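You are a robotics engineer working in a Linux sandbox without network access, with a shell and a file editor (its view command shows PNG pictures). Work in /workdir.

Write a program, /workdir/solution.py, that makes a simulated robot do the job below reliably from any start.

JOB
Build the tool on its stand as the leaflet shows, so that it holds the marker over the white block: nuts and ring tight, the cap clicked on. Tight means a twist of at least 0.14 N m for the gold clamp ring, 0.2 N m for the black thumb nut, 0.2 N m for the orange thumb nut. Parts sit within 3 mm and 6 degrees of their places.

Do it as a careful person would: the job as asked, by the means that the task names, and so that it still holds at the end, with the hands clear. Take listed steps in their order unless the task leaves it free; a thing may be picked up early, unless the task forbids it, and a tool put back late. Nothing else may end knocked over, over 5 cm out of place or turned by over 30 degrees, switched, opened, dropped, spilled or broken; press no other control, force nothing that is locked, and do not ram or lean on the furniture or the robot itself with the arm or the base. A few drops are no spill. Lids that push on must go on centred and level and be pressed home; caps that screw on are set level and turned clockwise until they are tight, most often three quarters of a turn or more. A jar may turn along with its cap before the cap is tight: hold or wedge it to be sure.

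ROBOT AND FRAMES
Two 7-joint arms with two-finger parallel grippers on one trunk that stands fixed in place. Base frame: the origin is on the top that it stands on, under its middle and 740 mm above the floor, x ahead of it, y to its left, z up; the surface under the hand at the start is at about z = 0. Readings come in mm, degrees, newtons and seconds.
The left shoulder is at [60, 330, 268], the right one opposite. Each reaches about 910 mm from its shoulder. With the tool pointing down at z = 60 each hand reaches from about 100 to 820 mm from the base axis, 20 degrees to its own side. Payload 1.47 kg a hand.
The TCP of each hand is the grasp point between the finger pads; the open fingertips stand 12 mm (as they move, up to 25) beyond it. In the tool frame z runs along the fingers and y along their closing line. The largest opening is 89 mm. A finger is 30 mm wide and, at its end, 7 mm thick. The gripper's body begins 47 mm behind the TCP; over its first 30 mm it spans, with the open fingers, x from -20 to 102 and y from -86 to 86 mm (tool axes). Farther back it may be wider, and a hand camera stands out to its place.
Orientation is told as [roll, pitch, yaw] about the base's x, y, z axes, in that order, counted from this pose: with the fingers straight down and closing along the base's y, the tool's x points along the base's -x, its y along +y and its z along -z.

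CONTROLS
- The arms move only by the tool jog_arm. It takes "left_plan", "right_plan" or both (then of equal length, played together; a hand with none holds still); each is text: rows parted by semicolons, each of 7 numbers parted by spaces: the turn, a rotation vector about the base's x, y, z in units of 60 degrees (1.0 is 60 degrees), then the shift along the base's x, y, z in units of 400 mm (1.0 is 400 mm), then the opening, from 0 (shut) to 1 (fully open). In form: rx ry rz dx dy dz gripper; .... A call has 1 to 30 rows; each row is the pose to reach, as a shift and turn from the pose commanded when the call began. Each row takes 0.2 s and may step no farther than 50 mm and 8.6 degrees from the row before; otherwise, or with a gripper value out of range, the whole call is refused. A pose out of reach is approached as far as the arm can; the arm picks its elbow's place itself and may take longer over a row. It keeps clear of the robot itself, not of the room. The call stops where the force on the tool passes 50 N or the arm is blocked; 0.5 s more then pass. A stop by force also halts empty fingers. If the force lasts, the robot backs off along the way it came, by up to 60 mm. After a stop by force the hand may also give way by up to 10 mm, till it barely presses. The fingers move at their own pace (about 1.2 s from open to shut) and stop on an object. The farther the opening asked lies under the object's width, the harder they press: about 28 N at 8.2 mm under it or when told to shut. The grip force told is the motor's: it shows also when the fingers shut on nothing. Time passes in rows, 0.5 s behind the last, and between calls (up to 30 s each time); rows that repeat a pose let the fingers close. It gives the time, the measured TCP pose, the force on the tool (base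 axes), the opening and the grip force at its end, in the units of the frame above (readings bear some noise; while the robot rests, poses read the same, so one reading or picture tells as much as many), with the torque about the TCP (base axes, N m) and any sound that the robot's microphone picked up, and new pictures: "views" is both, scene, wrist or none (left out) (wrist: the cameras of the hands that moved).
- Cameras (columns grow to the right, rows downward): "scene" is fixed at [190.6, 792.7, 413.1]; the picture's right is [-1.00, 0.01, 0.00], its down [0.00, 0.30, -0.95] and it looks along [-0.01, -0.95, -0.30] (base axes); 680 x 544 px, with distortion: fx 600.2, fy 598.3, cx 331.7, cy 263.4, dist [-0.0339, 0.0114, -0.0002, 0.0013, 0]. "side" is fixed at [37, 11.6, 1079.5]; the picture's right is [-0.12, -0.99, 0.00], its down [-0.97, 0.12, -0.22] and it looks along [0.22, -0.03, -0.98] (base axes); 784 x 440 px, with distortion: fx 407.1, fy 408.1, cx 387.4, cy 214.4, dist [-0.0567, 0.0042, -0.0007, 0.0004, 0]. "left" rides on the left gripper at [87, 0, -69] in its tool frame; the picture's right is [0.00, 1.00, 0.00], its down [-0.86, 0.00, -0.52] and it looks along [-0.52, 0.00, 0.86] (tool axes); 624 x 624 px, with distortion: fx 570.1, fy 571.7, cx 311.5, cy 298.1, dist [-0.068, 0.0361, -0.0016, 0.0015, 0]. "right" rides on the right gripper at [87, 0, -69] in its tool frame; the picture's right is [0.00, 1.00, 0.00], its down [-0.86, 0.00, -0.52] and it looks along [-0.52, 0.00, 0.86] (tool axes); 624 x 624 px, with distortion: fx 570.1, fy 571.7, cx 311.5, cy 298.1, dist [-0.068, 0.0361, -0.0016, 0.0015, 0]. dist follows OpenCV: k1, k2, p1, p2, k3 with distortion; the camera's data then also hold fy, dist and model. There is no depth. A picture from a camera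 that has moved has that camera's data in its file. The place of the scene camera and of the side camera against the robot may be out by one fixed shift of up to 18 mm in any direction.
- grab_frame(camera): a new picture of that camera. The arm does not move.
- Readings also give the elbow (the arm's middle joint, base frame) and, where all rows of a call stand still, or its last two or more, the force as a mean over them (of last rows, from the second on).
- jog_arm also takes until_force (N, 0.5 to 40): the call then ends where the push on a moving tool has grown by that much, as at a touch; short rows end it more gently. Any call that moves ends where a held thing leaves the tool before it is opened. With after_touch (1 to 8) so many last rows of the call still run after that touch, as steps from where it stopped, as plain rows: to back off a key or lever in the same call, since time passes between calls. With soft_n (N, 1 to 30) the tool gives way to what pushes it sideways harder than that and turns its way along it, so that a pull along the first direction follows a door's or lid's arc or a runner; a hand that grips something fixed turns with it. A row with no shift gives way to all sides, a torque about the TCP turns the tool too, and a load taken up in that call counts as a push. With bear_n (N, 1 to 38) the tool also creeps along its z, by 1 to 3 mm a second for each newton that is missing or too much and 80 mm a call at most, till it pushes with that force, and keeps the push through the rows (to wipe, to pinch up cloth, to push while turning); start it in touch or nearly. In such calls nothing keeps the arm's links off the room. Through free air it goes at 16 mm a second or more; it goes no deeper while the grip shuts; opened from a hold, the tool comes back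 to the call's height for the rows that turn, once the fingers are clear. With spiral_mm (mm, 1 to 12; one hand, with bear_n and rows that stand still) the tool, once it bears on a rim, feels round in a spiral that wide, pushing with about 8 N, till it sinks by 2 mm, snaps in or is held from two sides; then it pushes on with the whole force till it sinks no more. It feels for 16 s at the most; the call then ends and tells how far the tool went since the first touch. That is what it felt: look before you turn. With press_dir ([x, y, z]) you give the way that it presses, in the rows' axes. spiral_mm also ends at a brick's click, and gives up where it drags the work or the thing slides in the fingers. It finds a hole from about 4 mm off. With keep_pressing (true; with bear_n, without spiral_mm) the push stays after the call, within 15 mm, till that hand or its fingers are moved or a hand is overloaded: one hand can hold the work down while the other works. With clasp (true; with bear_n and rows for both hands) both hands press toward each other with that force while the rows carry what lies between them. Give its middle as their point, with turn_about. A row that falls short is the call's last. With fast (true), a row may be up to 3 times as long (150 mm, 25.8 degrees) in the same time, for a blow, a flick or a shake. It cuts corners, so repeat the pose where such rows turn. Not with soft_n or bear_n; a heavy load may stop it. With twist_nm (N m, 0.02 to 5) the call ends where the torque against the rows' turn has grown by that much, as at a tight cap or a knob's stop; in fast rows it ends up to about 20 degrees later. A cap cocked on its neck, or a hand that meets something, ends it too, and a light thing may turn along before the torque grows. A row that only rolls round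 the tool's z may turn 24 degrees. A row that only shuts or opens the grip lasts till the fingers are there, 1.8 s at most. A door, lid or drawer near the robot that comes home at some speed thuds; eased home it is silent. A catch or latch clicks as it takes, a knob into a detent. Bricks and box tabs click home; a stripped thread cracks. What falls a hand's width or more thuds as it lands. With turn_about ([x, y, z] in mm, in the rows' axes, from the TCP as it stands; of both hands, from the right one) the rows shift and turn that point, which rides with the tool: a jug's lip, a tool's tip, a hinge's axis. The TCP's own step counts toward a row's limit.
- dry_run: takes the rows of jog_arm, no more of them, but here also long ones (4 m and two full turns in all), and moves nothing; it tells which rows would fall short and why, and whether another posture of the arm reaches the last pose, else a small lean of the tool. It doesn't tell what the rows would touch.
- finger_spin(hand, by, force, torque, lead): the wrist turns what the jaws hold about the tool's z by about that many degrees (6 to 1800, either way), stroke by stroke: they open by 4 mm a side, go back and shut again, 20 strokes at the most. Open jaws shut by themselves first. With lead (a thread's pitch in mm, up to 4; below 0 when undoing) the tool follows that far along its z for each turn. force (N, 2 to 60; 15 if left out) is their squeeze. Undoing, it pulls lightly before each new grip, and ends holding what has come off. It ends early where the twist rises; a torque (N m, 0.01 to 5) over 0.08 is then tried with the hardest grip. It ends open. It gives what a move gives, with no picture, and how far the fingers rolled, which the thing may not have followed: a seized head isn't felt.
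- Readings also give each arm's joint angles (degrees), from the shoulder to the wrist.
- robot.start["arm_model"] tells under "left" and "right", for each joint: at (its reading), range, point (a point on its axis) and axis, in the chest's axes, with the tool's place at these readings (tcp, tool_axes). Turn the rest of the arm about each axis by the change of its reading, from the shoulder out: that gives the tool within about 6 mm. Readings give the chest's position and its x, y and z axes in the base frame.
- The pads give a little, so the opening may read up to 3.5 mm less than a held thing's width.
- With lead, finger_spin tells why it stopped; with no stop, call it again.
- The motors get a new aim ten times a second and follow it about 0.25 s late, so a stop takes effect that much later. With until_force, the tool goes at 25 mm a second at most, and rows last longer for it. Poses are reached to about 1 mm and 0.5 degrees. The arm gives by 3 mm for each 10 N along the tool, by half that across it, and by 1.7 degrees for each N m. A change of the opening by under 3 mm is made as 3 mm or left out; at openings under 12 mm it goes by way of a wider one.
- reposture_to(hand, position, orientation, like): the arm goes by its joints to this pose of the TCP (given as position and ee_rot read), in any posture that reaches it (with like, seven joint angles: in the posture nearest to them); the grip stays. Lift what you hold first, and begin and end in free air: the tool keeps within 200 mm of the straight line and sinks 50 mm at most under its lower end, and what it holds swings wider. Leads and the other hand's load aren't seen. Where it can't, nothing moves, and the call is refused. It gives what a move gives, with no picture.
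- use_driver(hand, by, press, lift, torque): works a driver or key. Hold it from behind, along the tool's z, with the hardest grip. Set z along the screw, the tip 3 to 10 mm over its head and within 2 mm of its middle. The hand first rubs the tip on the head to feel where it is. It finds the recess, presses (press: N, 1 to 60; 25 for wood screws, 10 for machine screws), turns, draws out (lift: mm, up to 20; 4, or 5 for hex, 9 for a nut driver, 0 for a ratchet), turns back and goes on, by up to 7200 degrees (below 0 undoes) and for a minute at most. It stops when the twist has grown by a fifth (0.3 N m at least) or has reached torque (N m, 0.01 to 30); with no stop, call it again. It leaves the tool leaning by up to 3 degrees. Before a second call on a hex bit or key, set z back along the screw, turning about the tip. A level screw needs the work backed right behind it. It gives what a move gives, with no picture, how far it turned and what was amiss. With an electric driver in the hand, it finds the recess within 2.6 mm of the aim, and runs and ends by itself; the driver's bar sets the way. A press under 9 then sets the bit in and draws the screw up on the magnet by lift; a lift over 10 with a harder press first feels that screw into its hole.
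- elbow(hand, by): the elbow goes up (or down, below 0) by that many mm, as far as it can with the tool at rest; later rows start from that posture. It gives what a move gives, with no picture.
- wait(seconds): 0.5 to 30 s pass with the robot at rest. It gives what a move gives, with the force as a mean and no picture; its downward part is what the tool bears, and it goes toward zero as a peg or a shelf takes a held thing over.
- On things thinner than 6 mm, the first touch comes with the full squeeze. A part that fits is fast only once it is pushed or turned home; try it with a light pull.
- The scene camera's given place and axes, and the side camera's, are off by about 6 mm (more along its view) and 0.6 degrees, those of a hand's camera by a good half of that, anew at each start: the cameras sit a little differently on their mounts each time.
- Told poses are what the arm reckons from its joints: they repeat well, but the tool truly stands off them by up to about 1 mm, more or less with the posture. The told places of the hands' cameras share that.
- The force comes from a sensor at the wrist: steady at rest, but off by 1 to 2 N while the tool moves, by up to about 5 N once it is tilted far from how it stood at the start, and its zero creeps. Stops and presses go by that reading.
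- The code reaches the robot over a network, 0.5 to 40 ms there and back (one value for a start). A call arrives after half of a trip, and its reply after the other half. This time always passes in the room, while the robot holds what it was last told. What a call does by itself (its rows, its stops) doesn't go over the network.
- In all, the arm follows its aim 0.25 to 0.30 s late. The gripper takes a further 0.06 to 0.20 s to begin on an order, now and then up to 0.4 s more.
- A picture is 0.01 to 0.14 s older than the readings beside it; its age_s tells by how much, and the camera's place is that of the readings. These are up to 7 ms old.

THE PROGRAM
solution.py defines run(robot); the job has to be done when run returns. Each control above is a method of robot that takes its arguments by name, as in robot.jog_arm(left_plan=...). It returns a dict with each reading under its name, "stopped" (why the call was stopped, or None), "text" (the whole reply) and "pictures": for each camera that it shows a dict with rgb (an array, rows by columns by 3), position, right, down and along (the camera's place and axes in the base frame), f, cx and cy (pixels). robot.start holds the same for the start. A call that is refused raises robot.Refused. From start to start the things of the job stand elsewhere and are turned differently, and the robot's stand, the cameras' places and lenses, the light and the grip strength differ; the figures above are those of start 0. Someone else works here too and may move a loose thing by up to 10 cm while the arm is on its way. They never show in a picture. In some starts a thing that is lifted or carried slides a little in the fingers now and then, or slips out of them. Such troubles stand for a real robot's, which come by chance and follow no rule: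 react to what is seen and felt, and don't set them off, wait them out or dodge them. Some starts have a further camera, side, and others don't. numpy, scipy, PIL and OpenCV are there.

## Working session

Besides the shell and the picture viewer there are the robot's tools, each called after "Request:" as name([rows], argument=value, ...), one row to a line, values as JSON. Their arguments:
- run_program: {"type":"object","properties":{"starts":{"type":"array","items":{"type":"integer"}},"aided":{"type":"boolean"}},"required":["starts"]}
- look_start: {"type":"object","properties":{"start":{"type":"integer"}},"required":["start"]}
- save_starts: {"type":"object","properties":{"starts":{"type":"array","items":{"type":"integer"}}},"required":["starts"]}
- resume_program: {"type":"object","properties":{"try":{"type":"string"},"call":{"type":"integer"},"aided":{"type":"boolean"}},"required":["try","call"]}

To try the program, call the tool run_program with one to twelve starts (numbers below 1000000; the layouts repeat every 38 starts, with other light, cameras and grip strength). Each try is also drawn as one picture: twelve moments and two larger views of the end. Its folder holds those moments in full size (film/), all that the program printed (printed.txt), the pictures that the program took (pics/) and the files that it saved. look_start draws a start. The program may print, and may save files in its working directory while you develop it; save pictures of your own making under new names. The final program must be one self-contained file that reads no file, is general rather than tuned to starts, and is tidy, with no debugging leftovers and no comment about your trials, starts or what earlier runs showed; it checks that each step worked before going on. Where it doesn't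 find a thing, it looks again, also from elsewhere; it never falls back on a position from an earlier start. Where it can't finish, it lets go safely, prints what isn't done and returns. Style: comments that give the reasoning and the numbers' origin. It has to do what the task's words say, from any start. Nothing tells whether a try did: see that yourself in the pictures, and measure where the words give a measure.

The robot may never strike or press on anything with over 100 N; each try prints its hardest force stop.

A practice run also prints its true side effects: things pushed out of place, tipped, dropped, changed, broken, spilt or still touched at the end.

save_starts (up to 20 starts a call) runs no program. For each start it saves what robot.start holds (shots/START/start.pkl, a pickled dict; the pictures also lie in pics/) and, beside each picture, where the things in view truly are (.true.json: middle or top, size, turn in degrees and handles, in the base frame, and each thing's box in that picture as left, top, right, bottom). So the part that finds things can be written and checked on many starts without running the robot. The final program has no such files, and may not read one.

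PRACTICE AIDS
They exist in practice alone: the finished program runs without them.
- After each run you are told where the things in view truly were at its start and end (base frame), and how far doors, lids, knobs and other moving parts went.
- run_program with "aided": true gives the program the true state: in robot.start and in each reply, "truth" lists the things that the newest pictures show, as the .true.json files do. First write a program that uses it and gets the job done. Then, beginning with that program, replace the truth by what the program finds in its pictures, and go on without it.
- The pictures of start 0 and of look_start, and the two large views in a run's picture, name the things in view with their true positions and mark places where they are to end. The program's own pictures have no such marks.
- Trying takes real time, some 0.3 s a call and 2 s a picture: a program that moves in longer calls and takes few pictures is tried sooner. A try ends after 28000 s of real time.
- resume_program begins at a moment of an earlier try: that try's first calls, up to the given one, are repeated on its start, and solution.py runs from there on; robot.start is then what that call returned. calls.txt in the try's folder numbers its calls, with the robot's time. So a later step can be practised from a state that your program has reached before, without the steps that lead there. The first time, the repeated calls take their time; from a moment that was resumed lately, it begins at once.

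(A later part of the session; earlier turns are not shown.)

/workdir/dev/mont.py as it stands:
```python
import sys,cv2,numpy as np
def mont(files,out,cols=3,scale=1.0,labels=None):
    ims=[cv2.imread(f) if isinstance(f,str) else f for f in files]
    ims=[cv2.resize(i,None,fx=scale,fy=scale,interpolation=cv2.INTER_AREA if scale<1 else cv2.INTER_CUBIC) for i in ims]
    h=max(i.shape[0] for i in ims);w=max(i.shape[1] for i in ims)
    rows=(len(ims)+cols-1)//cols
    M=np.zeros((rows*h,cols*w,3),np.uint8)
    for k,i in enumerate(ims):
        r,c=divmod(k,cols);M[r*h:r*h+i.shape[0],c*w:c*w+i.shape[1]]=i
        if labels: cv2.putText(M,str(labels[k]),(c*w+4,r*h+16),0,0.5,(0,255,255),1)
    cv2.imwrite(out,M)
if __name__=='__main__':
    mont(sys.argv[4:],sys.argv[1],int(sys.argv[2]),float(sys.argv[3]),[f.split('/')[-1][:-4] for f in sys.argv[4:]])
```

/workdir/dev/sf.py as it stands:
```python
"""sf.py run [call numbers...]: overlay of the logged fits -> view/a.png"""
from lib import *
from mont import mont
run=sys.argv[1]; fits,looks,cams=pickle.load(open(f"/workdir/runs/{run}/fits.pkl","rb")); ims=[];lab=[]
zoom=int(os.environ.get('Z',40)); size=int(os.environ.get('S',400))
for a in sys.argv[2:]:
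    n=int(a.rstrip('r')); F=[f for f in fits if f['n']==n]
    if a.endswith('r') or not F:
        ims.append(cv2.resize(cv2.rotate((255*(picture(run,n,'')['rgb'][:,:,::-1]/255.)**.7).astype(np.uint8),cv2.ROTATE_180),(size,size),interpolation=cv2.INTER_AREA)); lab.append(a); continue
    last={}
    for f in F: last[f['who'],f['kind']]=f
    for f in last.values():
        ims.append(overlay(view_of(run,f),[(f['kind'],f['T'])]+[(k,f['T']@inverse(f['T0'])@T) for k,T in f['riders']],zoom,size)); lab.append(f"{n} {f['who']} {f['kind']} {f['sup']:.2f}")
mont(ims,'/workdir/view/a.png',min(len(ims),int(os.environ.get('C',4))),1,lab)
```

```bash
cd /workdir; cat src/b_shapes.py
```

```text
# ---------------------------------------------------------------- wire models

class Shape:
    """A rigid thing in its own frame: points along its edges, and convex solids that hide them.

    Every point has a tangent and a weight. A point with a radius lies on a
    cylinder's axis and stands for the cylinder's outline, wherever the eye is.
    """

    def __init__(self, gap=1.5):
        self.gap = gap
        self.rows = np.zeros((0, 8))
        self.corners = []

    def line(self, a, b, weight=1.0, radius=0.0):
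        a, b = np.array(a, float), np.array(b, float)
        count = max(2, round(norm(b - a) / self.gap))
        rows = np.tile(np.r_[a, (b - a) / norm(b - a), radius, weight], (count, 1))
        rows[:, :3] += np.outer(np.arange(1, count + 1) / (count + 1), b - a)
        self.rows = np.r_[self.rows, rows]

    def loop(self, points, weight=1.0):
        for a, b in zip(points, np.roll(points, -1, 0)):
            self.line(a, b, weight)

    def circle(self, x, y, z, r, weight=1.0):
        a = np.linspace(0, 2 * np.pi, max(24, round(2 * np.pi * r / self.gap)), endpoint=False)
        zero = 0 * a
        self.rows = np.r_[self.rows, np.c_[x + r * np.cos(a), y + r * np.sin(a), z + zero,
                                           -np.sin(a), np.cos(a), zero, zero, weight + zero]]

    def box(self, x0, x1, y0, y1, z0, z1, foot=0.3):
        """The foot counts less, as the shadow on the table blurs it."""
        low, high = rectangle(x0, x1, y0, y1, z0), rectangle(x0, x1, y0, y1, z1)
        self.loop(low, foot)
        self.loop(high)
        for a, b in zip(low, high):
            self.line(a, b)
        self.corners.append(np.r_[low, high])

    def cylinder(self, x, y, r, z0, z1, top=1.0, foot=0.3, side=1.0):
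        for sign in (-1, 1):
            self.line((x, y, z0), (x, y, z1), side, sign * r)
        self.circle(x, y, z0, r, foot)
        self.circle(x, y, z1, r, top)
        self.corners.append(np.r_[hoop(r, z0), hoop(r, z1)] + (x, y, 0))

    def pin(self, x, y, r, z0, z1):
        """A stud or rod: its end tapers over 2.5 mm to half its width."""
        self.cylinder(x, y, r, z0, z1 - 2.5, top=0, foot=0)
        self.circle(x, y, z1, r / 2, 0.3)

    def edges(self):
        return self.rows[self.rows[:, 7] > 0]

    def solids(self):
        return [faces_of(c) for c in self.corners]

    def skins(self):
        return [skin_of(c, 2.5 * self.gap) for c in self.corners]

    def skin(self):
        return np.concatenate(self.skins)

    def bounds(self):
        """The box round each solid, as its lowest and highest corner."""
        return np.array([(c.min(0), c.max(0)) for c in self.corners])

    def middle(self):
        return (self.bounds.min((0, 1)) + self.bounds.max((0, 1))) / 2

    def radius(self):
        return norm(self.skin - self.middle).max()

    def outline(self, eye):
        """The edge points as they appear from an eye given in the shape's frame."""
        point, tangent, radius = self.edges[:, :3], self.edges[:, 3:6], self.edges[:, 6]
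        across = eye - point
        across -= tangent * (across * tangent).sum(1)[:, None]
        distance = np.maximum(norm(across), np.abs(radius) + 1)
        across /= distance[:, None]
        sine = np.abs(radius) / distance
        return (point + (radius * np.sqrt(1 - sine ** 2))[:, None] * np.cross(tangent, across)
                + (np.abs(radius) * sine)[:, None] * across)


STUDS = (-115.0, -60.0)     # along the stand, whose x runs from the studs to the peg
STUD_TOP = 107.0
PEG = 85.0
PLATE_TOP = 12.0


def stand_shape():
    s = Shape(2.5)
    s.box(-154.3, 154.3, -59.2, 59.2, 0, PLATE_TOP, foot=0)
    s.loop(rectangle(-45, 45, -53, -37, PLATE_TOP + 0.2), 1.5)       # the label
    s.loop(rectangle(-42, 42, -47, -43, PLATE_TOP + 0.2), 0)         # its print
    for x, y in itertools.product((-144, 144), (-49, 49)):
        s.circle(x, y, PLATE_TOP + 0.5, 4.5, 0.3)                   # the screws
    for x in STUDS:
        s.cylinder(x, 0, 2.7, PLATE_TOP, 92, top=0, foot=0, side=0.5)
        s.pin(x, 0, 2.9, 92, STUD_TOP)
    s.box(PEG - 8, PEG + 8, -6, 6, PLATE_TOP, 18)
    return s


def rack_shape():
    s = Shape(2.5)
    s.box(-115, 115, -29.9, 29.9, 0, 20, foot=0)
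    s.cylinder(90, 0, 13.9, 20, 60)                                  # the marker's cup
    for x in (-95, -55):
        s.circle(x, 0, 20, 3.3, 0)                                   # the rods' holes
    for x in (-20, 15, 50):
        s.cylinder(x, 0, 2.5, 20, 28, top=0, foot=0, side=0)         # the pegs
    return s


def easel_shape():
    """The leaflet, 428 mm wide, leans back at 60 degrees on a foot 190 mm deep."""
    s = Shape(4)
    sheet = np.array([(0, -214, 3), (0, 214, 3), (150, 214, 265), (150, -214, 265)], float)
    s.loop(sheet)
    s.corners.append(np.r_[sheet, sheet + (0, 0, 5), rectangle(0, 190, -214, 214, 0)])
    return s


COLUMNS = ((60, -330), (60, 330))


def trunk_shape():
    """The robot's fixed parts: the camera mast, which leans back, and a column under each shoulder."""
    s = Shape(3)
    s.cylinder(0, 0, 48, 0, 100)
    s.box(-118, 76, -27, 27, 100, 124)
    s.corners.append(np.r_[hoop(20, 124), hoop(20, 900) - (215, 0, 0)])
    for column in COLUMNS:
        s.cylinder(*column, 64, 0, 14)
        s.cylinder(*column, 49, 14, 315)
    return s


CORNERS = ((313, -470), (313, 467))     # from the stand's middle, in the base's axes


def corner_shape():
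    """The room in a back corner of the bench where a spool may be kept."""
    s = Shape(4)
    s.cylinder(0, 0, 106, 0, 72)
    return s


def walls_shape():
    """From the stand's middle, in the base's axes: the back wall is 460 mm on, the side wall 915 mm right."""
    s = Shape(12)
    s.box(445, 446, -900, 900, 0, 800)
    s.box(-700, 445, -901, -900, 0, 800)
    return s


def mount_shape():
    s = Shape()
    s.cylinder(0, 0, 27.8, 0, 9.9, top=0.5, foot=0.5)
    s.cylinder(0, 0, 24.5, 20, 24.3, foot=0)
    s.box(-11.05, 11.05, -8.05, 8.05, 24.3, 33.2, foot=0.5)          # the key for the block
    return s


def block_shape():
    """Its ends slope, and its top is a wave across the width; two stripes lie near the +x end."""
    s = Shape(2)
    profile = [(-27, 30.2), (-20, 32.2), (-13.5, 35.2), (-7, 38.2), (0, 40.2), (7, 40.2),
               (13.5, 38.9), (20, 37.5), (27, 37)]
    ends = [np.array([(sign * (45 - 0.255 * z), y, z) for y, z in [(-27, 0)] + profile + [(27, 0)]])
            for sign in (-1, 1)]
    for end in ends:
        for k in range(len(end) - 1):
            s.line(end[k], end[k + 1], 1.0 if k in (0, len(end) - 2) else 0.3)
        s.line(end[0], end[-1], 0.6)
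    for k in (0, 1, -2, -1):
        s.line(ends[0][k], ends[1][k], 0.6 if k in (0, -1) else 1.0)
    s.corners.append(np.concatenate([end[[0, 1, 6, -2, -1]] for end in ends]))
    return s


def post_shape():
    """A 25 mm profile with a slot in each face and a bore."""
    s = Shape(1.2)
    for quarter, y in itertools.product(range(4), (-1, 1)):
        T = pose(yaw=90 * quarter)
        for a, b, weight in (((12.45, 3 * y, 75), (12.45, 11.4 * y, 75), 1),
                             ((12.45, 3 * y, 0), (12.45, 11.4 * y, 0), 0.3),
                             ((7.15, 0, 75), (7.15, 2.6 * y, 75), 1),
                             ((7.15, 2.9 * y, 75), (10.2, 5.6 * y, 75), 1),
                             ((12.45, 3 * y, 0), (12.45, 3 * y, 75), 0.25),
                             ((12.45, 11.4 * y, 0), (12.45, 11.4 * y, 75), 0.25)):
            s.line(*carry(T, [a, b]), weight)
    s.circle(0, 0, 75, 3.15)
    s.corners.append(np.r_[rectangle(-12.45, 12.45, -11.4, 11.4, 0), rectangle(-11.4, 11.4, -12.45, 12.45, 0),
                           rectangle(-12.45, 12.45, -11.4, 11.4, 75), rectangle(-11.4, 11.4, -12.45, 12.45, 75)])
    return s


BAR_HOLES = (-84.6, -29.6)  # along the body, whose x runs from the bar to the foot
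ROD_HOLE = (78.4, 14.0)
COLUMN_STUD = 57.4
BODY_AT = STUDS[0] - BAR_HOLES[0]       # along the stand


def body_shape():
    s = Shape(2)
    s.box(-101.4, -10.9, -16.85, 16.85, 0, 13.8)                     # bar
    s.box(64.3, 101.3, -23.9, 23.9, 0, 23.8)                         # foot
    s.box(50.6, 64.3, -11.4, 11.4, 0, 88.8)                          # column
    s.pin(COLUMN_STUD, 0, 2.95, 88.8, 108)
    for x in BAR_HOLES:
        s.circle(x, 0, 13.8, 3.3)
    for y in (-1, 1):
        s.circle(ROD_HOLE[0], y * ROD_HOLE[1], 23.8, 3.1)
        s.line((-10.9, 8.85 * y, 14.9), (50.6, 8.85 * y, 69.4))      # strut
        s.line((0, 8.85 * y, 1.9), (50.6, 8.85 * y, 46.7))
    s.corners.append(np.array([(x, y, z) for y in (-8.85, 8.85)
                               for x, z in ((-10.9, 0), (-10.9, 14.9), (50.6, 69.4), (50.6, 46.7), (-2, 0))]))
    return s


def nut_shape():
    s = Shape(1.2)
    s.cylinder(0, 0, 12.9, 5, 14.3, foot=0.15)
    s.circle(0, 0, 15, 3.2, 1.5)
    s.cylinder(0, 0, 7, 0, 5, top=0, foot=1, side=0.5)               # the steel hub
    s.circle(0, 0, 0, 3.2, 1.5)
    return s


def ring_shape():
    s = Shape(1.2)
    s.cylinder(0, 0, 13.4, 0.5, 14, top=0, foot=0.15, side=0.5)
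    s.circle(0, 0, 15.2, 13.0)
    s.circle(0, 0, 15.2, 6.2, 1.5)
    s.circle(0, 0, 0, 9.7, 1.5)                                      # the thread's mouth
    return s


CARRIAGE_HOLES = -25.7
HOLDER = 23.3
CARRIAGE_AT = ROD_HOLE[0] - CARRIAGE_HOLES      # along the body


def carriage_shape():
    s = Shape()
    s.box(-36.5, -13.9, -23.85, 23.85, 0, 29.7)                      # sliding block
    s.box(-13.9, 14, -8.8, 8.8, 0, 25.5)                             # arm
    s.cylinder(HOLDER, 0, 13, 0, 29.9)
    s.cylinder(HOLDER, 0, 9.45, 29.9, 36)                            # the thread for the ring
    s.circle(HOLDER, 0, 36, 7.05)
    for y in (-1, 1):
        s.circle(CARRIAGE_HOLES, y * ROD_HOLE[1], 29.7, 3.3)
    return s


def plate_shape():
    s = Shape()
    s.box(-22, 22, -24, 24, 0, 11.9)
    for x, y in ((-11, 0), (10, -14), (10, 14)):
        s.circle(x, y, 11.9, 3.35)
    return s


def rod_shape():
    s = Shape()
    s.cylinder(0, 0, 3, 2, 93, top=0, foot=0)
    for z in (0.5, 94.5):
        s.circle(0, 0, z, 2, 0.3)
    return s


def spring_shape():
    s = Shape()
    s.cylinder(0, 0, 5.2, 0, 34, top=0.5, foot=0.5)
    return s


def marker_shape():
    """From the tip up: nib, cone, barrel with its collar, and the red end that takes the cap."""
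    s = Shape()
    s.cylinder(0, 0, 2.3, 0, 7, top=0.3, foot=0.3)
    s.cylinder(0, 0, 3.3, 7, 15, top=0, foot=0)
    s.cylinder(0, 0, 5.2, 15, 37, top=0, foot=0.5)
    for z, r in ((26, 5.2), (30, 5.2), (63.5, 6), (65, 6)):          # red bands
        s.circle(0, 0, z, r)
    s.cylinder(0, 0, 6.55, 37, 40, top=0.5, foot=0.5)
    s.cylinder(0, 0, 6, 40, 97, top=0.3, foot=0)
    s.cylinder(0, 0, 5.1, 97.3, 120.5, top=0, foot=1)
    s.circle(0, 0, 121.4, 4.7)
    return s


def cap_shape():
    s = Shape()
    s.cylinder(0, 0, 7.3, 0, 47.5, top=0, foot=1)
    s.circle(0, 0, 0, 5.4, 1.5)                                      # its mouth
    s.circle(0, 0, 49, 6.4)
    return s


SHAPES = {"stand": stand_shape(), "rack": rack_shape(), "easel": easel_shape(), "corner": corner_shape(),
          "trunk": trunk_shape(), "walls": walls_shape(), "mount": mount_shape(),
          "block": block_shape(), "post": post_shape(), "body": body_shape(), "black nut": nut_shape(),
          "orange nut": nut_shape(), "ring": ring_shape(), "carriage": carriage_shape(),
          "plate": plate_shape(), "rod": rod_shape(), "spring": spring_shape(), "marker": marker_shape(),
          "cap": cap_shape()}

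FULL_OPENING = 88.8


def fingertip(opening):
    """How far the tips stand beyond the TCP: each finger swings on a 55 mm link."""
    return np.sqrt(55 ** 2 - (opening / 2 - 9) ** 2) - 30


def open_fingers_shape():
    """The outline of the fully open fingers against the table, in the tool frame."""
    s = Shape(0.6)
    for y in (-1, 1):
        s.line((-15.55, 44.9 * y, -12), (-15.55, 44.9 * y, 9))       # the pad's far edge
        s.line((-12, 44.9 * y, 11.95), (12, 44.9 * y, 11.95))        # the pad's end
        s.line((15, 46.4 * y, 11.03), (15, 50.4 * y, 11.03), 3)      # the finger's end
        s.line((15, 52.06 * y, 6), (15, 52.06 * y, 11))              # its outer edge
    s.middle = np.zeros(3)
    return s


OPEN_FINGERS = open_fingers_shape()


def hand_boxes(opening):
    """Boxes (lowest and highest corner, tool frame) round the gripper; the first two are the pads."""
    half, tip = opening / 2, fingertip(opening)
    finger = [((-15.5, half, tip - 41), (15.5, half + 6.5, tip)),
              ((-10, half + 6.5, tip - 41), (10, half + 14, tip - 7)),
              ((-15, min(half + 2, 30), -47), (15, half + 22, tip - 39)),
              ((-9, half + 10, -75), (9, 54 + 0.39 * opening, tip - 56))]
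    boxes = []
    for low, high in finger:
        boxes += [(low, high), ((low[0], -high[1], low[2]), (high[0], -low[1], high[2]))]
    return np.array(boxes + [((-22, -53, -80), (31, 53, -47)),       # palm
                             ((-38, -53, -230), (38, 53, -80)),      # housing and flange
                             ((-57, -18, -121), (-30, 18, -81)),     # box on the far side
                             ((38, -8, -128), (80, 8, -85)),         # stalk
                             ((73, -16, -101), (112, 16, -64))], float)      # camera
```

```bash
cd /workdir; S=560 C=2 Z=70 python dev/sf.py 041_start32 289 289r; grep -n "PLAN black nut\|PLAN orange nut\|PLAN ring\|PLAN mount" runs/0{33,38,39,40,41}*/log.txt | grep -v "pitch 0 " | cut -c1-200 | head -80
```

```text
runs/033_start12/log.txt:76:  PLAN mount cost 8.1 (50.4s) right pick 3.1 pitch -30 graze False open 72 thing [71.2 -169.3 -0.0 y158.1 t0.0] spot [180.0 74.7 0.0 y150.0 t0.0]
runs/033_start12/log.txt:676:  PLAN black nut cost 8.5 (11.5s) left pick 3.2 pitch -30 graze False open 42 thing [149.0 202.3 -0.0 y-8.0 t0.0] spot [400.0 274.5 0.0 y120.0 t0.0]
runs/033_start12/log.txt:709:  PLAN black nut cost 8.4 (9.5s) left pick 3.2 pitch -30 graze False open 42 thing [136.1 199.7 0.0 y127.5 t0.0] spot [400.0 274.5 0.0 y120.0 t0.0]
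runs/033_start16/log.txt:68:  PLAN mount cost 8.0 (16.3s) right pick 3.0 pitch -30 graze False open 72 thing [153.1 -187.7 -0.0 y88.1 t0.0] spot [320.0 -484.2 0.0 y-30.0 t0.0]
runs/033_start17/log.txt:1031:  PLAN ring cost 8.2 (12.4s) right pick 3.3 pitch -30 graze False open 44 thing [146.0 -226.5 -0.0 y-0.1 t0.0] spot [520.0 -243.4 -0.5 y-60.0 t0.0]
runs/033_start19/log.txt:66:  PLAN mount cost 8.1 (17.4s) right pick 3.2 pitch -30 graze False open 72 thing [216.0 -302.9 -0.0 y80.9 t0.0] spot [500.0 -366.1 0.0 y90.0 t0.0]
runs/033_start22/log.txt:110:  PLAN mount cost 6.5 (27.6s) right pick 1.5 pitch 15 graze False open 72 thing [265.0 62.2 12.0 y-178.9 t0.0] spot [460.0 -305.3 0.0 y-90.0 t0.0]
runs/033_start24/log.txt:948:  PLAN ring cost 8.0 (5.6s) right pick 3.1 pitch -15 graze False open 44 thing [233.3 -336.4 -0.0 y0.3 t0.0] spot [440.0 -83.7 -0.5 y-120.0 t0.0]
runs/033_start25/log.txt:69:  PLAN mount cost 7.4 (15.4s) right pick 2.4 pitch -15 graze False open 72 thing [196.9 -455.7 -0.0 y79.4 t0.0] spot [520.0 -294.7 0.0 y120.0 t0.0]
runs/033_start25/log.txt:856:  PLAN orange nut cost 8.4 (10.8s) right pick 3.7 pitch -30 graze False open 42 thing [109.5 22.4 -0.0 y-9.0 t0.0] spot [520.0 -293.9 0.0 y-90.0 t0.0]
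runs/033_start26/log.txt:78:  PLAN mount cost 8.1 (9.6s) right pick 3.2 pitch -30 graze False open 72 thing [223.4 -327.5 -0.0 y11.3 t0.0] spot [380.0 4.5 0.0 y120.0 t0.0]
runs/033_start27/log.txt:66:  PLAN mount cost 8.1 (22.3s) right pick 3.2 pitch -30 graze False open 72 thing [180.9 -395.1 -0.0 y36.6 t0.0] spot [340.0 314.4 0.0 y30.0 t0.0]
runs/040_start19/log.txt:90:  PLAN mount cost 8.3 (5.5s) right pick 3.3 pitch -30 graze False open 72 thing [216.1 -302.7 -0.0 y82.8 t0.0] spot [500.0 -365.9 0.0 y90.0 t0.0]
runs/040_start19/log.txt:630:  PLAN black nut cost 8.0 (8.4s) left pick 2.7 pitch -15 graze False open 42 thing [237.3 313.4 -0.0 y8.8 t0.0] spot [380.0 194.1 0.0 y180.0 t0.0]
runs/040_start19/log.txt:1078:  PLAN orange nut cost 8.6 (8.8s) left pick 3.9 pitch -30 graze False open 42 thing [125.3 237.3 -0.0 y11.8 t0.0] spot [380.0 194.3 0.0 y120.0 t0.0]
runs/040_start19/log.txt:1120:  PLAN orange nut cost 6.0 (8.4s) right pick 1.3 pitch 75 graze True open 42 thing [405.2 131.7 12.9 y-123.3 t90.0] spot [440.0 -143.8 1.8 y90.0 t15.0]
runs/040_start20/log.txt:754:  PLAN orange nut cost 7.5 (7.3s) left pick 2.8 pitch -15 graze False open 42 thing [127.3 168.1 -0.0 y8.3 t0.0] spot [380.0 194.4 0.0 y180.0 t0.0]
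runs/040_start26/log.txt:87:  PLAN mount cost 8.1 (12.1s) right pick 3.2 pitch -30 graze False open 72 thing [223.2 -326.9 -0.0 y11.7 t0.0] spot [380.0 5.0 0.0 y120.0 t0.0]
runs/041_start28/log.txt:901:  PLAN ring cost 7.2 (6.1s) right pick 2.3 pitch -15 graze False open 44 thing [246.7 -360.6 -0.0 y0.8 t0.0] spot [300.0 -128.4 -0.5 y-150.0 t0.0]
runs/041_start29/log.txt:408:  PLAN black nut cost 9.7 (10.4s) left pick 4.4 pitch -30 graze False open 42 thing [163.3 270.4 -0.0 y4.6 t0.0] spot [460.0 434.7 0.0 y-90.0 t0.0]
runs/041_start29/log.txt:435:  PLAN black nut cost 10.7 (10.6s) left pick 5.4 pitch -30 graze False open 42 thing [158.3 295.2 0.0 y126.0 t0.0] spot [460.0 434.7 0.0 y-90.0 t0.0]
runs/041_start29/log.txt:461:  PLAN black nut cost 13.1 (11.2s) left pick 7.8 pitch -45 graze False open 42 thing [158.1 295.4 0.0 y135.4 t0.0] spot [460.0 434.7 0.0 y90.0 t0.0]
runs/041_start29/log.txt:472:  PLAN black nut cost 13.4 (11.8s) left pick 8.1 pitch -30 graze False open 42 thing [158.6 295.9 0.0 y-134.6 t0.0] spot [460.0 434.7 0.0 y-90.0 t0.0]
runs/041_start29/log.txt:502:  PLAN black nut cost 33.9 (9.0s) left pick 28.6 pitch -30 graze False open 42 thing [132.6 304.4 -2.1 y124.7 t9.8] spot [460.0 434.7 0.0 y-90.0 t0.0]
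runs/041_start29/log.txt:513:  PLAN black nut cost 26.3 (9.0s) right pick 21.0 pitch -45 graze False open 42 thing [132.5 302.3 -2.1 y-173.1 t9.8] spot [400.0 -265.3 0.0 y-60.0 t0.0]
runs/041_start29/log.txt:542:  PLAN black nut cost inf (17.0s)
runs/041_start29/log.txt:545:  PLAN black nut cost inf (11.3s)
runs/041_start29/log.txt:548:  PLAN black nut cost inf (9.4s)
runs/041_start29/log.txt:551:  PLAN black nut cost inf (9.4s)
runs/041_start31/log.txt:1124:  PLAN ring cost 9.0 (6.6s) left pick 3.4 pitch -30 graze False open 44 thing [88.3 -64.8 0.0 y-6.1 t0.0] spot [180.0 -104.8 -0.5 y150.0 t0.0]
runs/041_start32/log.txt:472:  PLAN black nut cost 9.4 (9.0s) left pick 3.1 pitch -30 graze False open 42 thing [212.9 351.6 -0.0 y5.9 t0.0] spot [200.0 -125.3 0.0 y150.0 t0.0]
runs/041_start32/log.txt:500:  PLAN black nut cost 9.8 (15.0s) left pick 3.5 pitch -30 graze False open 42 thing [197.8 346.1 0.0 y162.2 t0.0] spot [200.0 -125.3 0.0 y150.0 t0.0]
runs/041_start32/log.txt:528:  PLAN black nut cost 9.8 (11.0s) left pick 3.5 pitch -30 graze False open 42 thing [182.4 336.4 0.0 y170.3 t0.0] spot [200.0 -125.3 0.0 y150.0 t0.0]
runs/041_start32/log.txt:554:  PLAN black nut cost 11.5 (11.3s) left pick 5.2 pitch -45 graze False open 42 thing [166.0 342.6 -2.1 y169.0 t4.5] spot [200.0 -125.3 0.0 y150.0 t0.0]
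runs/041_start32/log.txt:567:  PLAN black nut cost 13.1 (12.2s) left pick 6.8 pitch -30 graze False open 42 thing [163.7 340.0 -2.1 y-120.1 t4.5] spot [200.0 -125.3 0.0 y150.0 t0.0]
runs/041_start32/log.txt:592:  PLAN black nut cost 12.8 (10.4s) left pick 6.5 pitch -45 graze False open 42 thing [165.5 342.5 0.0 y157.6 t0.0] spot [200.0 -125.3 0.0 y150.0 t0.0]
runs/041_start32/log.txt:603:  PLAN black nut cost 14.1 (10.0s) left pick 7.8 pitch 45 graze False open 42 thing [166.2 344.6 0.0 y-112.4 t0.0] spot [200.0 -125.3 0.0 y0.0 t0.0]
runs/041_start32/log.txt:632:  PLAN black nut cost 14.6 (9.3s) left pick 8.3 pitch -45 graze False open 42 thing [161.8 340.6 0.0 y162.7 t0.0] spot [200.0 -125.3 0.0 y150.0 t0.0]
runs/041_start32/log.txt:660:  PLAN black nut cost 14.9 (8.9s) left pick 8.6 pitch 45 graze False open 42 thing [158.8 339.8 0.0 y162.1 t0.0] spot [200.0 -125.3 0.0 y0.0 t0.0]
runs/041_start32/log.txt:689:  PLAN black nut cost 17.7 (9.6s) left pick 11.4 pitch -45 graze False open 42 thing [149.4 338.8 0.0 y160.0 t0.0] spot [200.0 -125.3 0.0 y150.0 t0.0]
runs/041_start33/log.txt:117:  PLAN mount cost 8.5 (6.1s) right pick 3.5 pitch -15 graze False open 72 thing [218.1 -266.2 0.0 y44.8 t0.0] spot [380.0 195.2 0.0 y120.0 t0.0]
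runs/041_start34/log.txt:322:  PLAN black nut cost 9.0 (22.2s) left pick 2.6 pitch -15 graze False open 42 thing [153.2 175.3 0.0 y-1.9 t0.0] spot [180.0 -124.4 0.0 y-150.0 t0.0]
runs/041_start34/log.txt:480:  PLAN black nut cost 14.1 (12.1s) left pick 7.1 pitch -30 graze False open 42 thing [205.4 229.4 0.0 y1.7 t0.0] spot [180.0 -125.8 0.0 y150.0 t0.0]
runs/041_start34/log.txt:517:  PLAN black nut cost 15.5 (19.1s) left pick 8.5 pitch 30 graze False open 42 thing [210.7 230.9 0.0 y147.4 t0.0] spot [180.0 -125.8 0.0 y-30.0 t0.0]
runs/041_start34/log.txt:547:  PLAN black nut cost 18.4 (15.2s) left pick 11.4 pitch -45 graze False open 42 thing [212.8 234.2 -0.0 y119.3 t0.0] spot [180.0 -125.8 0.0 y150.0 t0.0]
runs/041_start34/log.txt:581:  PLAN black nut cost 18.4 (15.6s) left pick 11.4 pitch 45 graze False open 42 thing [216.9 238.5 0.0 y126.6 t0.0] spot [180.0 -125.8 0.0 y-30.0 t0.0]
runs/041_start34/log.txt:611:  PLAN black nut cost 20.9 (13.3s) left pick 13.9 pitch -45 graze False open 42 thing [217.2 238.6 0.0 y128.3 t0.0] spot [180.0 -125.8 0.0 y150.0 t0.0]
runs/041_start34/log.txt:643:  PLAN black nut cost 20.4 (11.8s) right pick 15.1 pitch 45 graze False open 42 thing [217.1 238.6 0.0 y-153.5 t0.0] spot [260.0 -125.8 0.0 y120.0 t0.0]
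runs/041_start34/log.txt:678:  PLAN black nut cost 22.1 (11.4s) left pick 15.1 pitch 45 graze False open 42 thing [216.8 240.4 0.0 y137.2 t0.0] spot [180.0 -125.8 0.0 y-30.0 t0.0]
runs/041_start34/log.txt:709:  PLAN black nut cost 23.4 (12.2s) left pick 16.4 pitch -30 graze False open 42 thing [217.0 240.9 0.0 y97.2 t0.0] spot [180.0 -125.8 0.0 y150.0 t0.0]
runs/041_start34/log.txt:738:  PLAN black nut cost 20.9 (11.7s) left pick 13.9 pitch 45 graze False open 35 thing [217.0 244.7 -0.0 y143.1 t0.0] spot [180.0 -125.8 0.0 y-30.0 t0.0]
runs/041_start34/log.txt:768:  PLAN black nut cost 25.5 (13.4s) left pick 18.5 pitch 30 graze False open 31 thing [216.8 245.4 0.0 y147.9 t0.0] spot [180.0 -125.8 0.0 y-30.0 t0.0]
runs/041_start35/log.txt:392:  PLAN black nut cost 8.3 (9.3s) left pick 3.1 pitch -30 graze False open 42 thing [118.8 204.7 -0.0 y6.7 t0.0] spot [480.0 335.9 0.0 y180.0 t0.0]
runs/041_start35/log.txt:429:  PLAN black nut cost 9.9 (8.4s) left pick 4.6 pitch 30 graze False open 42 thing [116.0 210.8 0.0 y147.4 t0.0] spot [480.0 335.9 0.0 y90.0 t0.0]
runs/041_start35/log.txt:473:  PLAN black nut cost inf (2.1s)
runs/041_start35/log.txt:476:  PLAN black nut cost inf (2.1s)
runs/041_start35/log.txt:479:  PLAN black nut cost inf (2.1s)
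runs/041_start35/log.txt:482:  PLAN black nut cost inf (2.1s)
runs/041_start35/log.txt:485:  PLAN black nut cost inf (3.4s)
runs/041_start35/log.txt:488:  PLAN black nut cost inf (3.3s)
runs/041_start35/log.txt:491:  PLAN black nut cost inf (4.5s)
runs/041_start35/log.txt:494:  PLAN black nut cost inf (4.6s)
runs/041_start36/log.txt:487:  PLAN black nut cost 8.7 (9.5s) left pick 3.5 pitch -30 graze False open 42 thing [220.8 281.7 -0.0 y-0.7 t0.0] spot [420.0 444.7 0.0 y-90.0 t0.0]
runs/041_start37/log.txt:88:  PLAN mount cost 9.1 (12.6s) left pick 3.2 pitch -30 graze False open 72 thing [111.0 -17.7 -0.0 y47.7 t0.0] spot [280.0 454.6 0.0 y120.0 t0.0]grep: runs/039*/log.txt: No such file or directory
```

View /workdir/view/a.png

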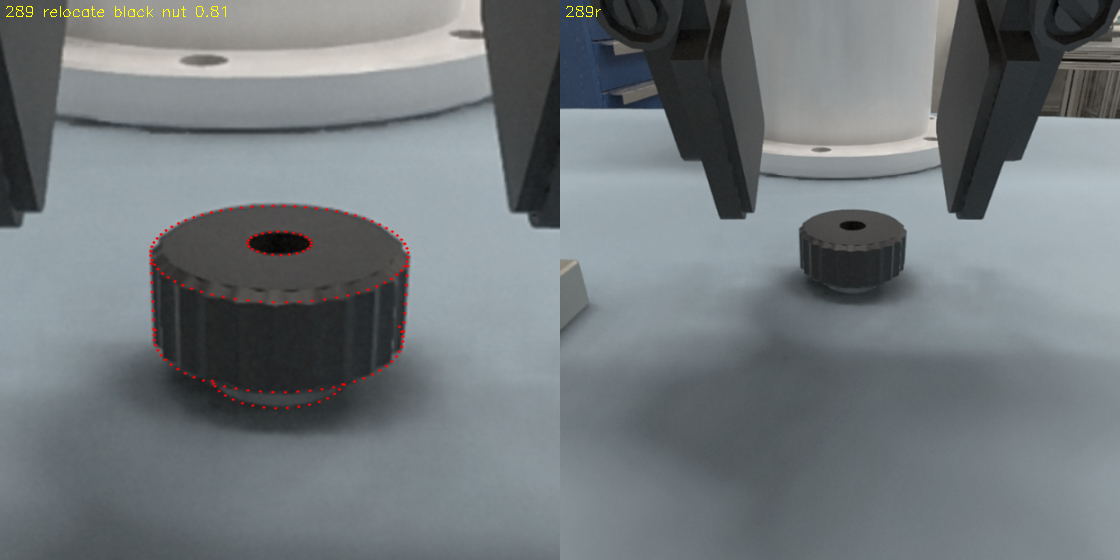

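```bash
cd /workdir; sed -n 461,545p runs/041_start29/log.txt | sed 's/, /,/g' | cut -c1-260
```

```text
  PLAN black nut cost 13.1 (11.2s) left pick 7.8 pitch -45 graze False open 42 thing [158.1 295.4 0.0 y135.4 t0.0] spot [460.0 434.7 0.0 y90.0 t0.0]
  #268 t521/640 jog l 2  [237.0,296.0,214.3] [0.2,0.1,-179.9] F [-0.1,-0.6,0.4] M [0.1,-0.02,-0.01] w 41.6 0.0 q 10,-66,0,164,0,81,10
  #269 t522/642 rep l 1  [224.8,362.6,147.5] [-0.1,-45.0,-134.6] F [-0.4,-1.3,0.3] M [0.16,-0.07,-0.08] w 41.6 0.0 q -46,-15,17,150,14,89,8
  #270 t524/643 jog l 2  [224.6,362.2,121.2] [0.0,-45.0,-134.7] F [0.1,-0.7,0.7] M [0.12,-0.02,-0.07] w 41.6 0.0 q -46,-11,17,152,14,84,8
  #271 look left
    fit relocate black nut sup 0.84 d [0.43 0.47 0.  ] [-0.    0.    0.82]
  #272 t525/645 jog l 4  [182.8,320.4,60.8] [-0.1,-45.0,-134.7] F [0.0,-0.8,0.5] M [0.12,-0.03,-0.06] w 41.6 0.1 q -42,-10,20,164,20,70,7 left hand out of reach,approached as far as the arm can: row 3 (row 3: the arm would meet the robot's body; short by 19.0 
PRINT the left hand did not get through: out of reach
 > recover
  #273 t526/645 jog l 2  [183.0,320.5,61.0] [0.0,-45.0,-134.7] F [-0.4,-0.9,0.4] M [0.13,-0.06,-0.05] w 41.6 0.1 q -42,-10,20,164,20,70,7
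  #274 t527/647 jog l 5  [224.5,363.0,120.9] [0.0,-45.0,-134.7] F [-0.3,-0.9,0.7] M [0.14,-0.07,-0.04] w 41.6 0.1 q -44,-11,16,152,14,84,8
  PLAN black nut cost 13.4 (11.8s) left pick 8.1 pitch -30 graze False open 42 thing [158.6 295.9 0.0 y-134.6 t0.0] spot [460.0 434.7 0.0 y-90.0 t0.0]
  #275 t540/668 jog l 2  [223.9,362.9,147.8] [0.0,-44.9,-134.7] F [-0.4,-1.1,0.4] M [0.15,-0.06,-0.06] w 41.6 0.2 q -44,-15,15,150,14,89,8
  #276 t541/670 rep l 1  [223.1,296.3,147.5] [0.2,-29.9,180.0] F [-0.1,-0.8,0.7] M [0.1,-0.06,-0.08] w 41.6 0.1 q -2,-29,9,157,7,82,2
  #277 t542/671 jog l 2  [222.9,296.3,138.9] [0.2,-30.0,-179.9] F [-0.2,-1.1,0.6] M [0.14,-0.06,-0.09] w 41.6 0.1 q -2,-28,9,158,7,80,2
  #278 look left
    fit relocate black nut sup 0.90 d [-0.16 -0.51  0.  ] [-0.    0.    0.12]
  #279 t544/674 jog l 4  [170.6,295.3,48.3] [0.2,-30.0,-179.9] F [-0.3,-0.7,0.8] M [0.09,-0.08,-0.07] w 41.6 0.0 q 0,-24,11,173,10,60,1
  #280 look left
    fit relocate black nut sup 0.74 d [ 0.54  0.15 -0.  ] [-0.    0.   -2.69]
  #281 t545/676 jog l 2  [171.5,295.6,48.4] [0.2,-30.0,-179.9] F [-0.2,-0.7,0.6] M [0.09,-0.05,-0.07] w 41.6 0.1 q 0,-24,11,173,10,60,1
  #282 t546/677 jog l 3 {'until_force': 8} [166.1,295.5,39.0] [0.2,-30.0,-179.9] F [-0.2,-1.0,0.5] M [0.13,-0.05,-0.08] w 41.6 0.1 q 0,-22,11,174,11,58,1
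  #283 t548/679 jog l 2  [166.9,295.5,40.0] [0.1,-29.9,-179.9] F [-0.2,-0.4,4.2] M [0.16,-0.06,-0.07] w 22.9 27.9 q 0,-22,11,174,11,58,2
  #284 look left
    fit take black nut sup 0.63 d [-1.38  0.41  0.  ] [-0.  0. -0.]
    fit take black nut sup 0.67 d [-0.06  0.03 -0.01] [-0.16 -0.94  0.9 ]
  #285 t548/682 jog l 6  [185.4,296.0,73.7] [0.2,-29.8,-179.8] F [-0.9,-0.5,0.2] M [0.06,-0.1,-0.05] w 0.0 22.2 q -1,-26,10,169,9,67,2 stopped in row 2 (left hand): the held thing left the tool; the commanded pose is now the measured one
PRINT the black nut slipped out of the fingers
 > recover
  #286 t550/683 jog l 2  [185.4,295.8,73.8] [0.2,-29.9,-179.9] F [-0.4,-0.7,0.6] M [0.09,-0.08,-0.07] w 7.9 0.1 q -1,-26,10,169,9,67,2
  #287 t551/684 jog l 5  [223.1,295.9,139.0] [0.2,-29.8,-179.9] F [-0.4,-0.8,0.5] M [0.1,-0.08,-0.07] w 7.9 0.1 q -2,-28,8,158,7,80,2
 > find black nut
  #288 t554/686 jog l 2  [223.0,295.9,138.8] [0.2,-29.9,-179.9] F [-0.1,-0.7,0.4] M [0.09,-0.04,-0.06] w 88.7 0.1 q -2,-28,8,158,7,80,2
  #289 t555/688 rep l 1  [176.3,217.1,214.0] [0.1,0.1,89.7] F [-0.4,-0.5,0.3] M [0.09,-0.06,0.0] w 88.7 0.0 q 44,-72,0,166,0,86,-46
  #290 look left
  #291 t557/691 rep l 1  [255.2,296.1,214.3] [0.2,-0.2,179.9] F [-0.3,-0.8,0.3] M [0.12,-0.03,-0.01] w 88.7 0.2 q 9,-60,0,163,1,78,9
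  #292 look left
    leads [(0.23,[136.0,306.0,5.0],2),(0.16,[-59.0,141.0,5.0],1),(0.13,[-59.0,181.0,5.0],1),(0.13,[311.0,201.0,5.0],1),(0.13,[-59.0,251.0,5.0],1),(0.12,[311.0,236.0,5.0],1)]
    best_pose black nut [136.11 306.26   5.  ] 0.48 [132.6 304.4 -2.1 y-124.0 t9.8]
    polish settle black nut 0.40 [131.9 305.4 0.0 y124.7 t0.0] -> [131.4 305.4 0.0 y116.6 t0.0]
  FOUND black nut [132.6 304.4 -2.1 y124.7 t9.8] middle [131.86 305.39   4.93] 
  PLAN black nut cost 33.9 (9.0s) left pick 28.6 pitch -30 graze False open 42 thing [132.6 304.4 -2.1 y124.7 t9.8] spot [460.0 434.7 0.0 y-90.0 t0.0]
  #293 t569/710 jog l 2  [255.4,296.2,214.3] [0.1,-0.2,-179.9] F [-0.3,-0.7,0.9] M [0.11,-0.03,0.0] w 42.5 0.1 q 9,-60,0,163,1,78,9
  #294 t571/712 rep l 1  [191.0,329.7,145.6] [9.4,-24.7,-179.5] F [-0.3,-0.7,0.9] M [0.11,-0.08,-0.04] w 42.5 0.0 q 60,-90,-62,161,-39,109,52
  #295 t572/713 jog l 2  [191.0,329.7,141.1] [9.3,-24.7,-179.5] F [-0.3,-0.8,0.8] M [0.14,-0.07,-0.05] w 42.5 0.0 q 60,-90,-63,162,-40,108,52
  #296 look left
    polish relocate black nut 0.25 [132.6 304.4 -2.1 y-175.0 t9.8] -> [132.5 302.3 -2.1 y-173.1 t9.8]
  #297 t573/715 jog l 4  [169.4,320.6,93.4] [9.3,-24.7,-179.0] F [-0.3,-0.8,0.6] M [0.12,-0.05,-0.06] w 42.5 0.0 q 52,-92,-73,170,-49,106,50 left hand out of reach,approached as far as the arm can: row 2 (row 2: the arm would meet the robot's body; short by 20
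PRINT the left hand did not get through: out of reach
 > recover
  #298 t574/716 jog l 2  [169.4,320.6,93.5] [9.3,-24.7,-179.0] F [-0.3,-0.8,0.7] M [0.13,-0.07,-0.05] w 42.5 0.0 q 52,-92,-72,170,-49,106,50
  #299 t575/717 jog l 4  [191.2,328.9,141.4] [9.3,-24.6,-179.0] F [-0.3,-1.1,0.7] M [0.16,-0.06,-0.07] w 42.5 0.0 q 60,-90,-63,162,-40,108,52
  PLAN black nut cost 26.3 (9.0s) right pick 21.0 pitch -45 graze False open 42 thing [132.5 302.3 -2.1 y-173.1 t9.8] spot [400.0 -265.3 0.0 y-60.0 t0.0]
  #300 t585/734 jog l 2  [190.9,328.8,145.8] [9.3,-24.7,-179.0] F [-0.4,-0.8,0.6] M [0.13,-0.07,-0.05] w 42.5 0.1 q 60,-90,-62,161,-38,108,52
  #301 t587/736 rep l 1  [168.0,482.5,267.5] [12.1,-9.8,-160.5] F [-0.4,-0.7,0.1] M [0.11,-0.05,0.01] w 42.5 0.0 q 10,-70,-41,144,-25,107,10
  #302 t588/737 rep l 1  [105.7,533.3,393.4] [4.3,0.1,-156.1] F [-0.2,-0.6,0.5] M [0.11,-0.02,0.0] w 42.5 0.0 q -36,-53,-21,126,-13,107,-28
  #303 t590/739 rep l 1  [83.5,599.5,459.8] [0.2,0.2,-164.8] F [-0.3,-0.6,0.4] M [0.09,-0.03,0.0] w 42.5 0.1 q -81,-33,-2,108,-1,105,-68
  #304 t592/740 jog r 2  [84.3,-598.8,459.8] [0.1,0.1,165.1] F [0.1,-1.0,0.4] M [0.17,0.0,-0.01] w 42.5 0.1 q -80,-33,-3,108,-1,105,-68
  #305 t595/743 rep r 1  [542.7,-354.2,377.2] [-9.8,-9.8,172.0] F [0.3,-0.3,1.3] M [0.02,0.01,-0.02] w 42.5 0.0 q -16,11,9,78,8,100,3
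  #306 t598/745 rep r 1  [264.2,261.3,186.1] [8.7,-37.8,165.8] F [2.1,0.6,-0.2] M [-0.05,0.24,0.02] w 42.5 0.1 q 50,55,20,48,18,96,74
  #307 t600/746 jog r 4  [220.9,304.5,129.8] [8.7,-37.8,165.9] F [2.0,1.1,-0.6] M [-0.1,0.27,0.05] w 42.5 0.1 q 56,64,20,42,18,91,77
  #308 look right
    polish relocate black nut 0.08 [132.5 302.3 -2.1 y171.9 t9.8] -> [133.7 305.0 -2.1 y-162.2 t9.8]
PRINT the black nut is not where it was
 > recover
  #309 t601/748 jog r 2  [221.1,304.5,130.1] [8.7,-37.8,165.9] F [2.4,1.1,-0.4] M [-0.1,0.31,0.05] w 42.5 0.1 q 56,64,20,42,18,91,77
  #310 t602/749 jog r 2  [221.1,304.5,130.0] [8.7,-37.8,165.9] F [2.0,1.2,-0.4] M [-0.11,0.26,0.06] w 42.5 0.1 q 56,64,20,42,18,91,77
 > find black nut
  #311 t604/751 jog r 4  [263.5,261.8,185.8] [8.7,-37.8,165.9] F [2.2,1.1,0.1] M [-0.1,0.24,0.05] w 42.5 0.1 q 50,55,20,48,18,96,74
  #312 t607/754 rep r 1  [543.2,-359.3,378.1] [-10.9,-9.8,172.1] F [0.2,-0.5,1.1] M [0.04,0.0,-0.02] w 42.5 0.1 q -15,11,7,78,10,101,2
  #313 t610/756 rep r 1  [84.0,-598.7,460.1] [-0.1,-0.2,164.8] F [0.0,-0.7,0.5] M [0.1,-0.01,-0.02] w 42.5 0.1 q -81,-33,-2,108,-1,105,-68
  #314 t612/757 jog l 2  [83.7,599.0,459.6] [0.1,0.2,-164.8] F [-0.1,-0.7,0.5] M [0.11,-0.01,0.0] w 88.7 0.1 q -81,-33,-3,108,-1,105,-68
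  #315 t613/759 rep l 1  [236.7,430.4,351.6] [0.1,0.2,172.5] F [-0.1,-0.6,0.4] M [0.09,0.0,0.0] w 88.7 0.1 q -29,-54,-0,137,-0,96,-37
  #316 t615/760 rep l 1  [199.8,263.8,213.8] [0.2,0.0,149.8] F [-0.2,-0.3,0.5] M [0.06,-0.02,-0.01] w 88.7 0.0 q 26,-74,-0,167,-0,87,-5
  #317 look left
  #318 t617/763 rep l 1  [172.8,374.3,327.5] [0.2,9.8,-119.9] F [-0.3,-0.6,0.5] M [0.09,-0.04,0.0] w 88.7 0.0 q -22,-81,5,150,-1,103,39
  #319 look left
    leads [(0.24,[127.0,298.0,5.0],2),(0.16,[-53.0,418.0,5.0],1),(0.15,[-58.0,358.0,5.0],1),(0.14,[-53.0,563.0,5.0],1),(0.13,[-58.0,258.0,5.0],1),(0.12,[-58.0,178.0,5.0],1)]
    best_pose black nut [126.73 298.32   5.  ] 0.66 [134.2 304.8 -0.8 y-119.0 t11.5]
    polish settle black nut 0.59 [132.8 305.2 0.0 y163.0 t0.0] -> [131.4 305.9 0.0 y165.5 t0.0]
  FOUND black nut [131.4 305.9 0.0 y165.5 t0.0] middle [131.4  305.94   7.15] 
  PLAN black nut cost inf (17.0s)
PRINT no way to take the black nut
 > recover
  PLAN black nut cost inf (11.3s)
```

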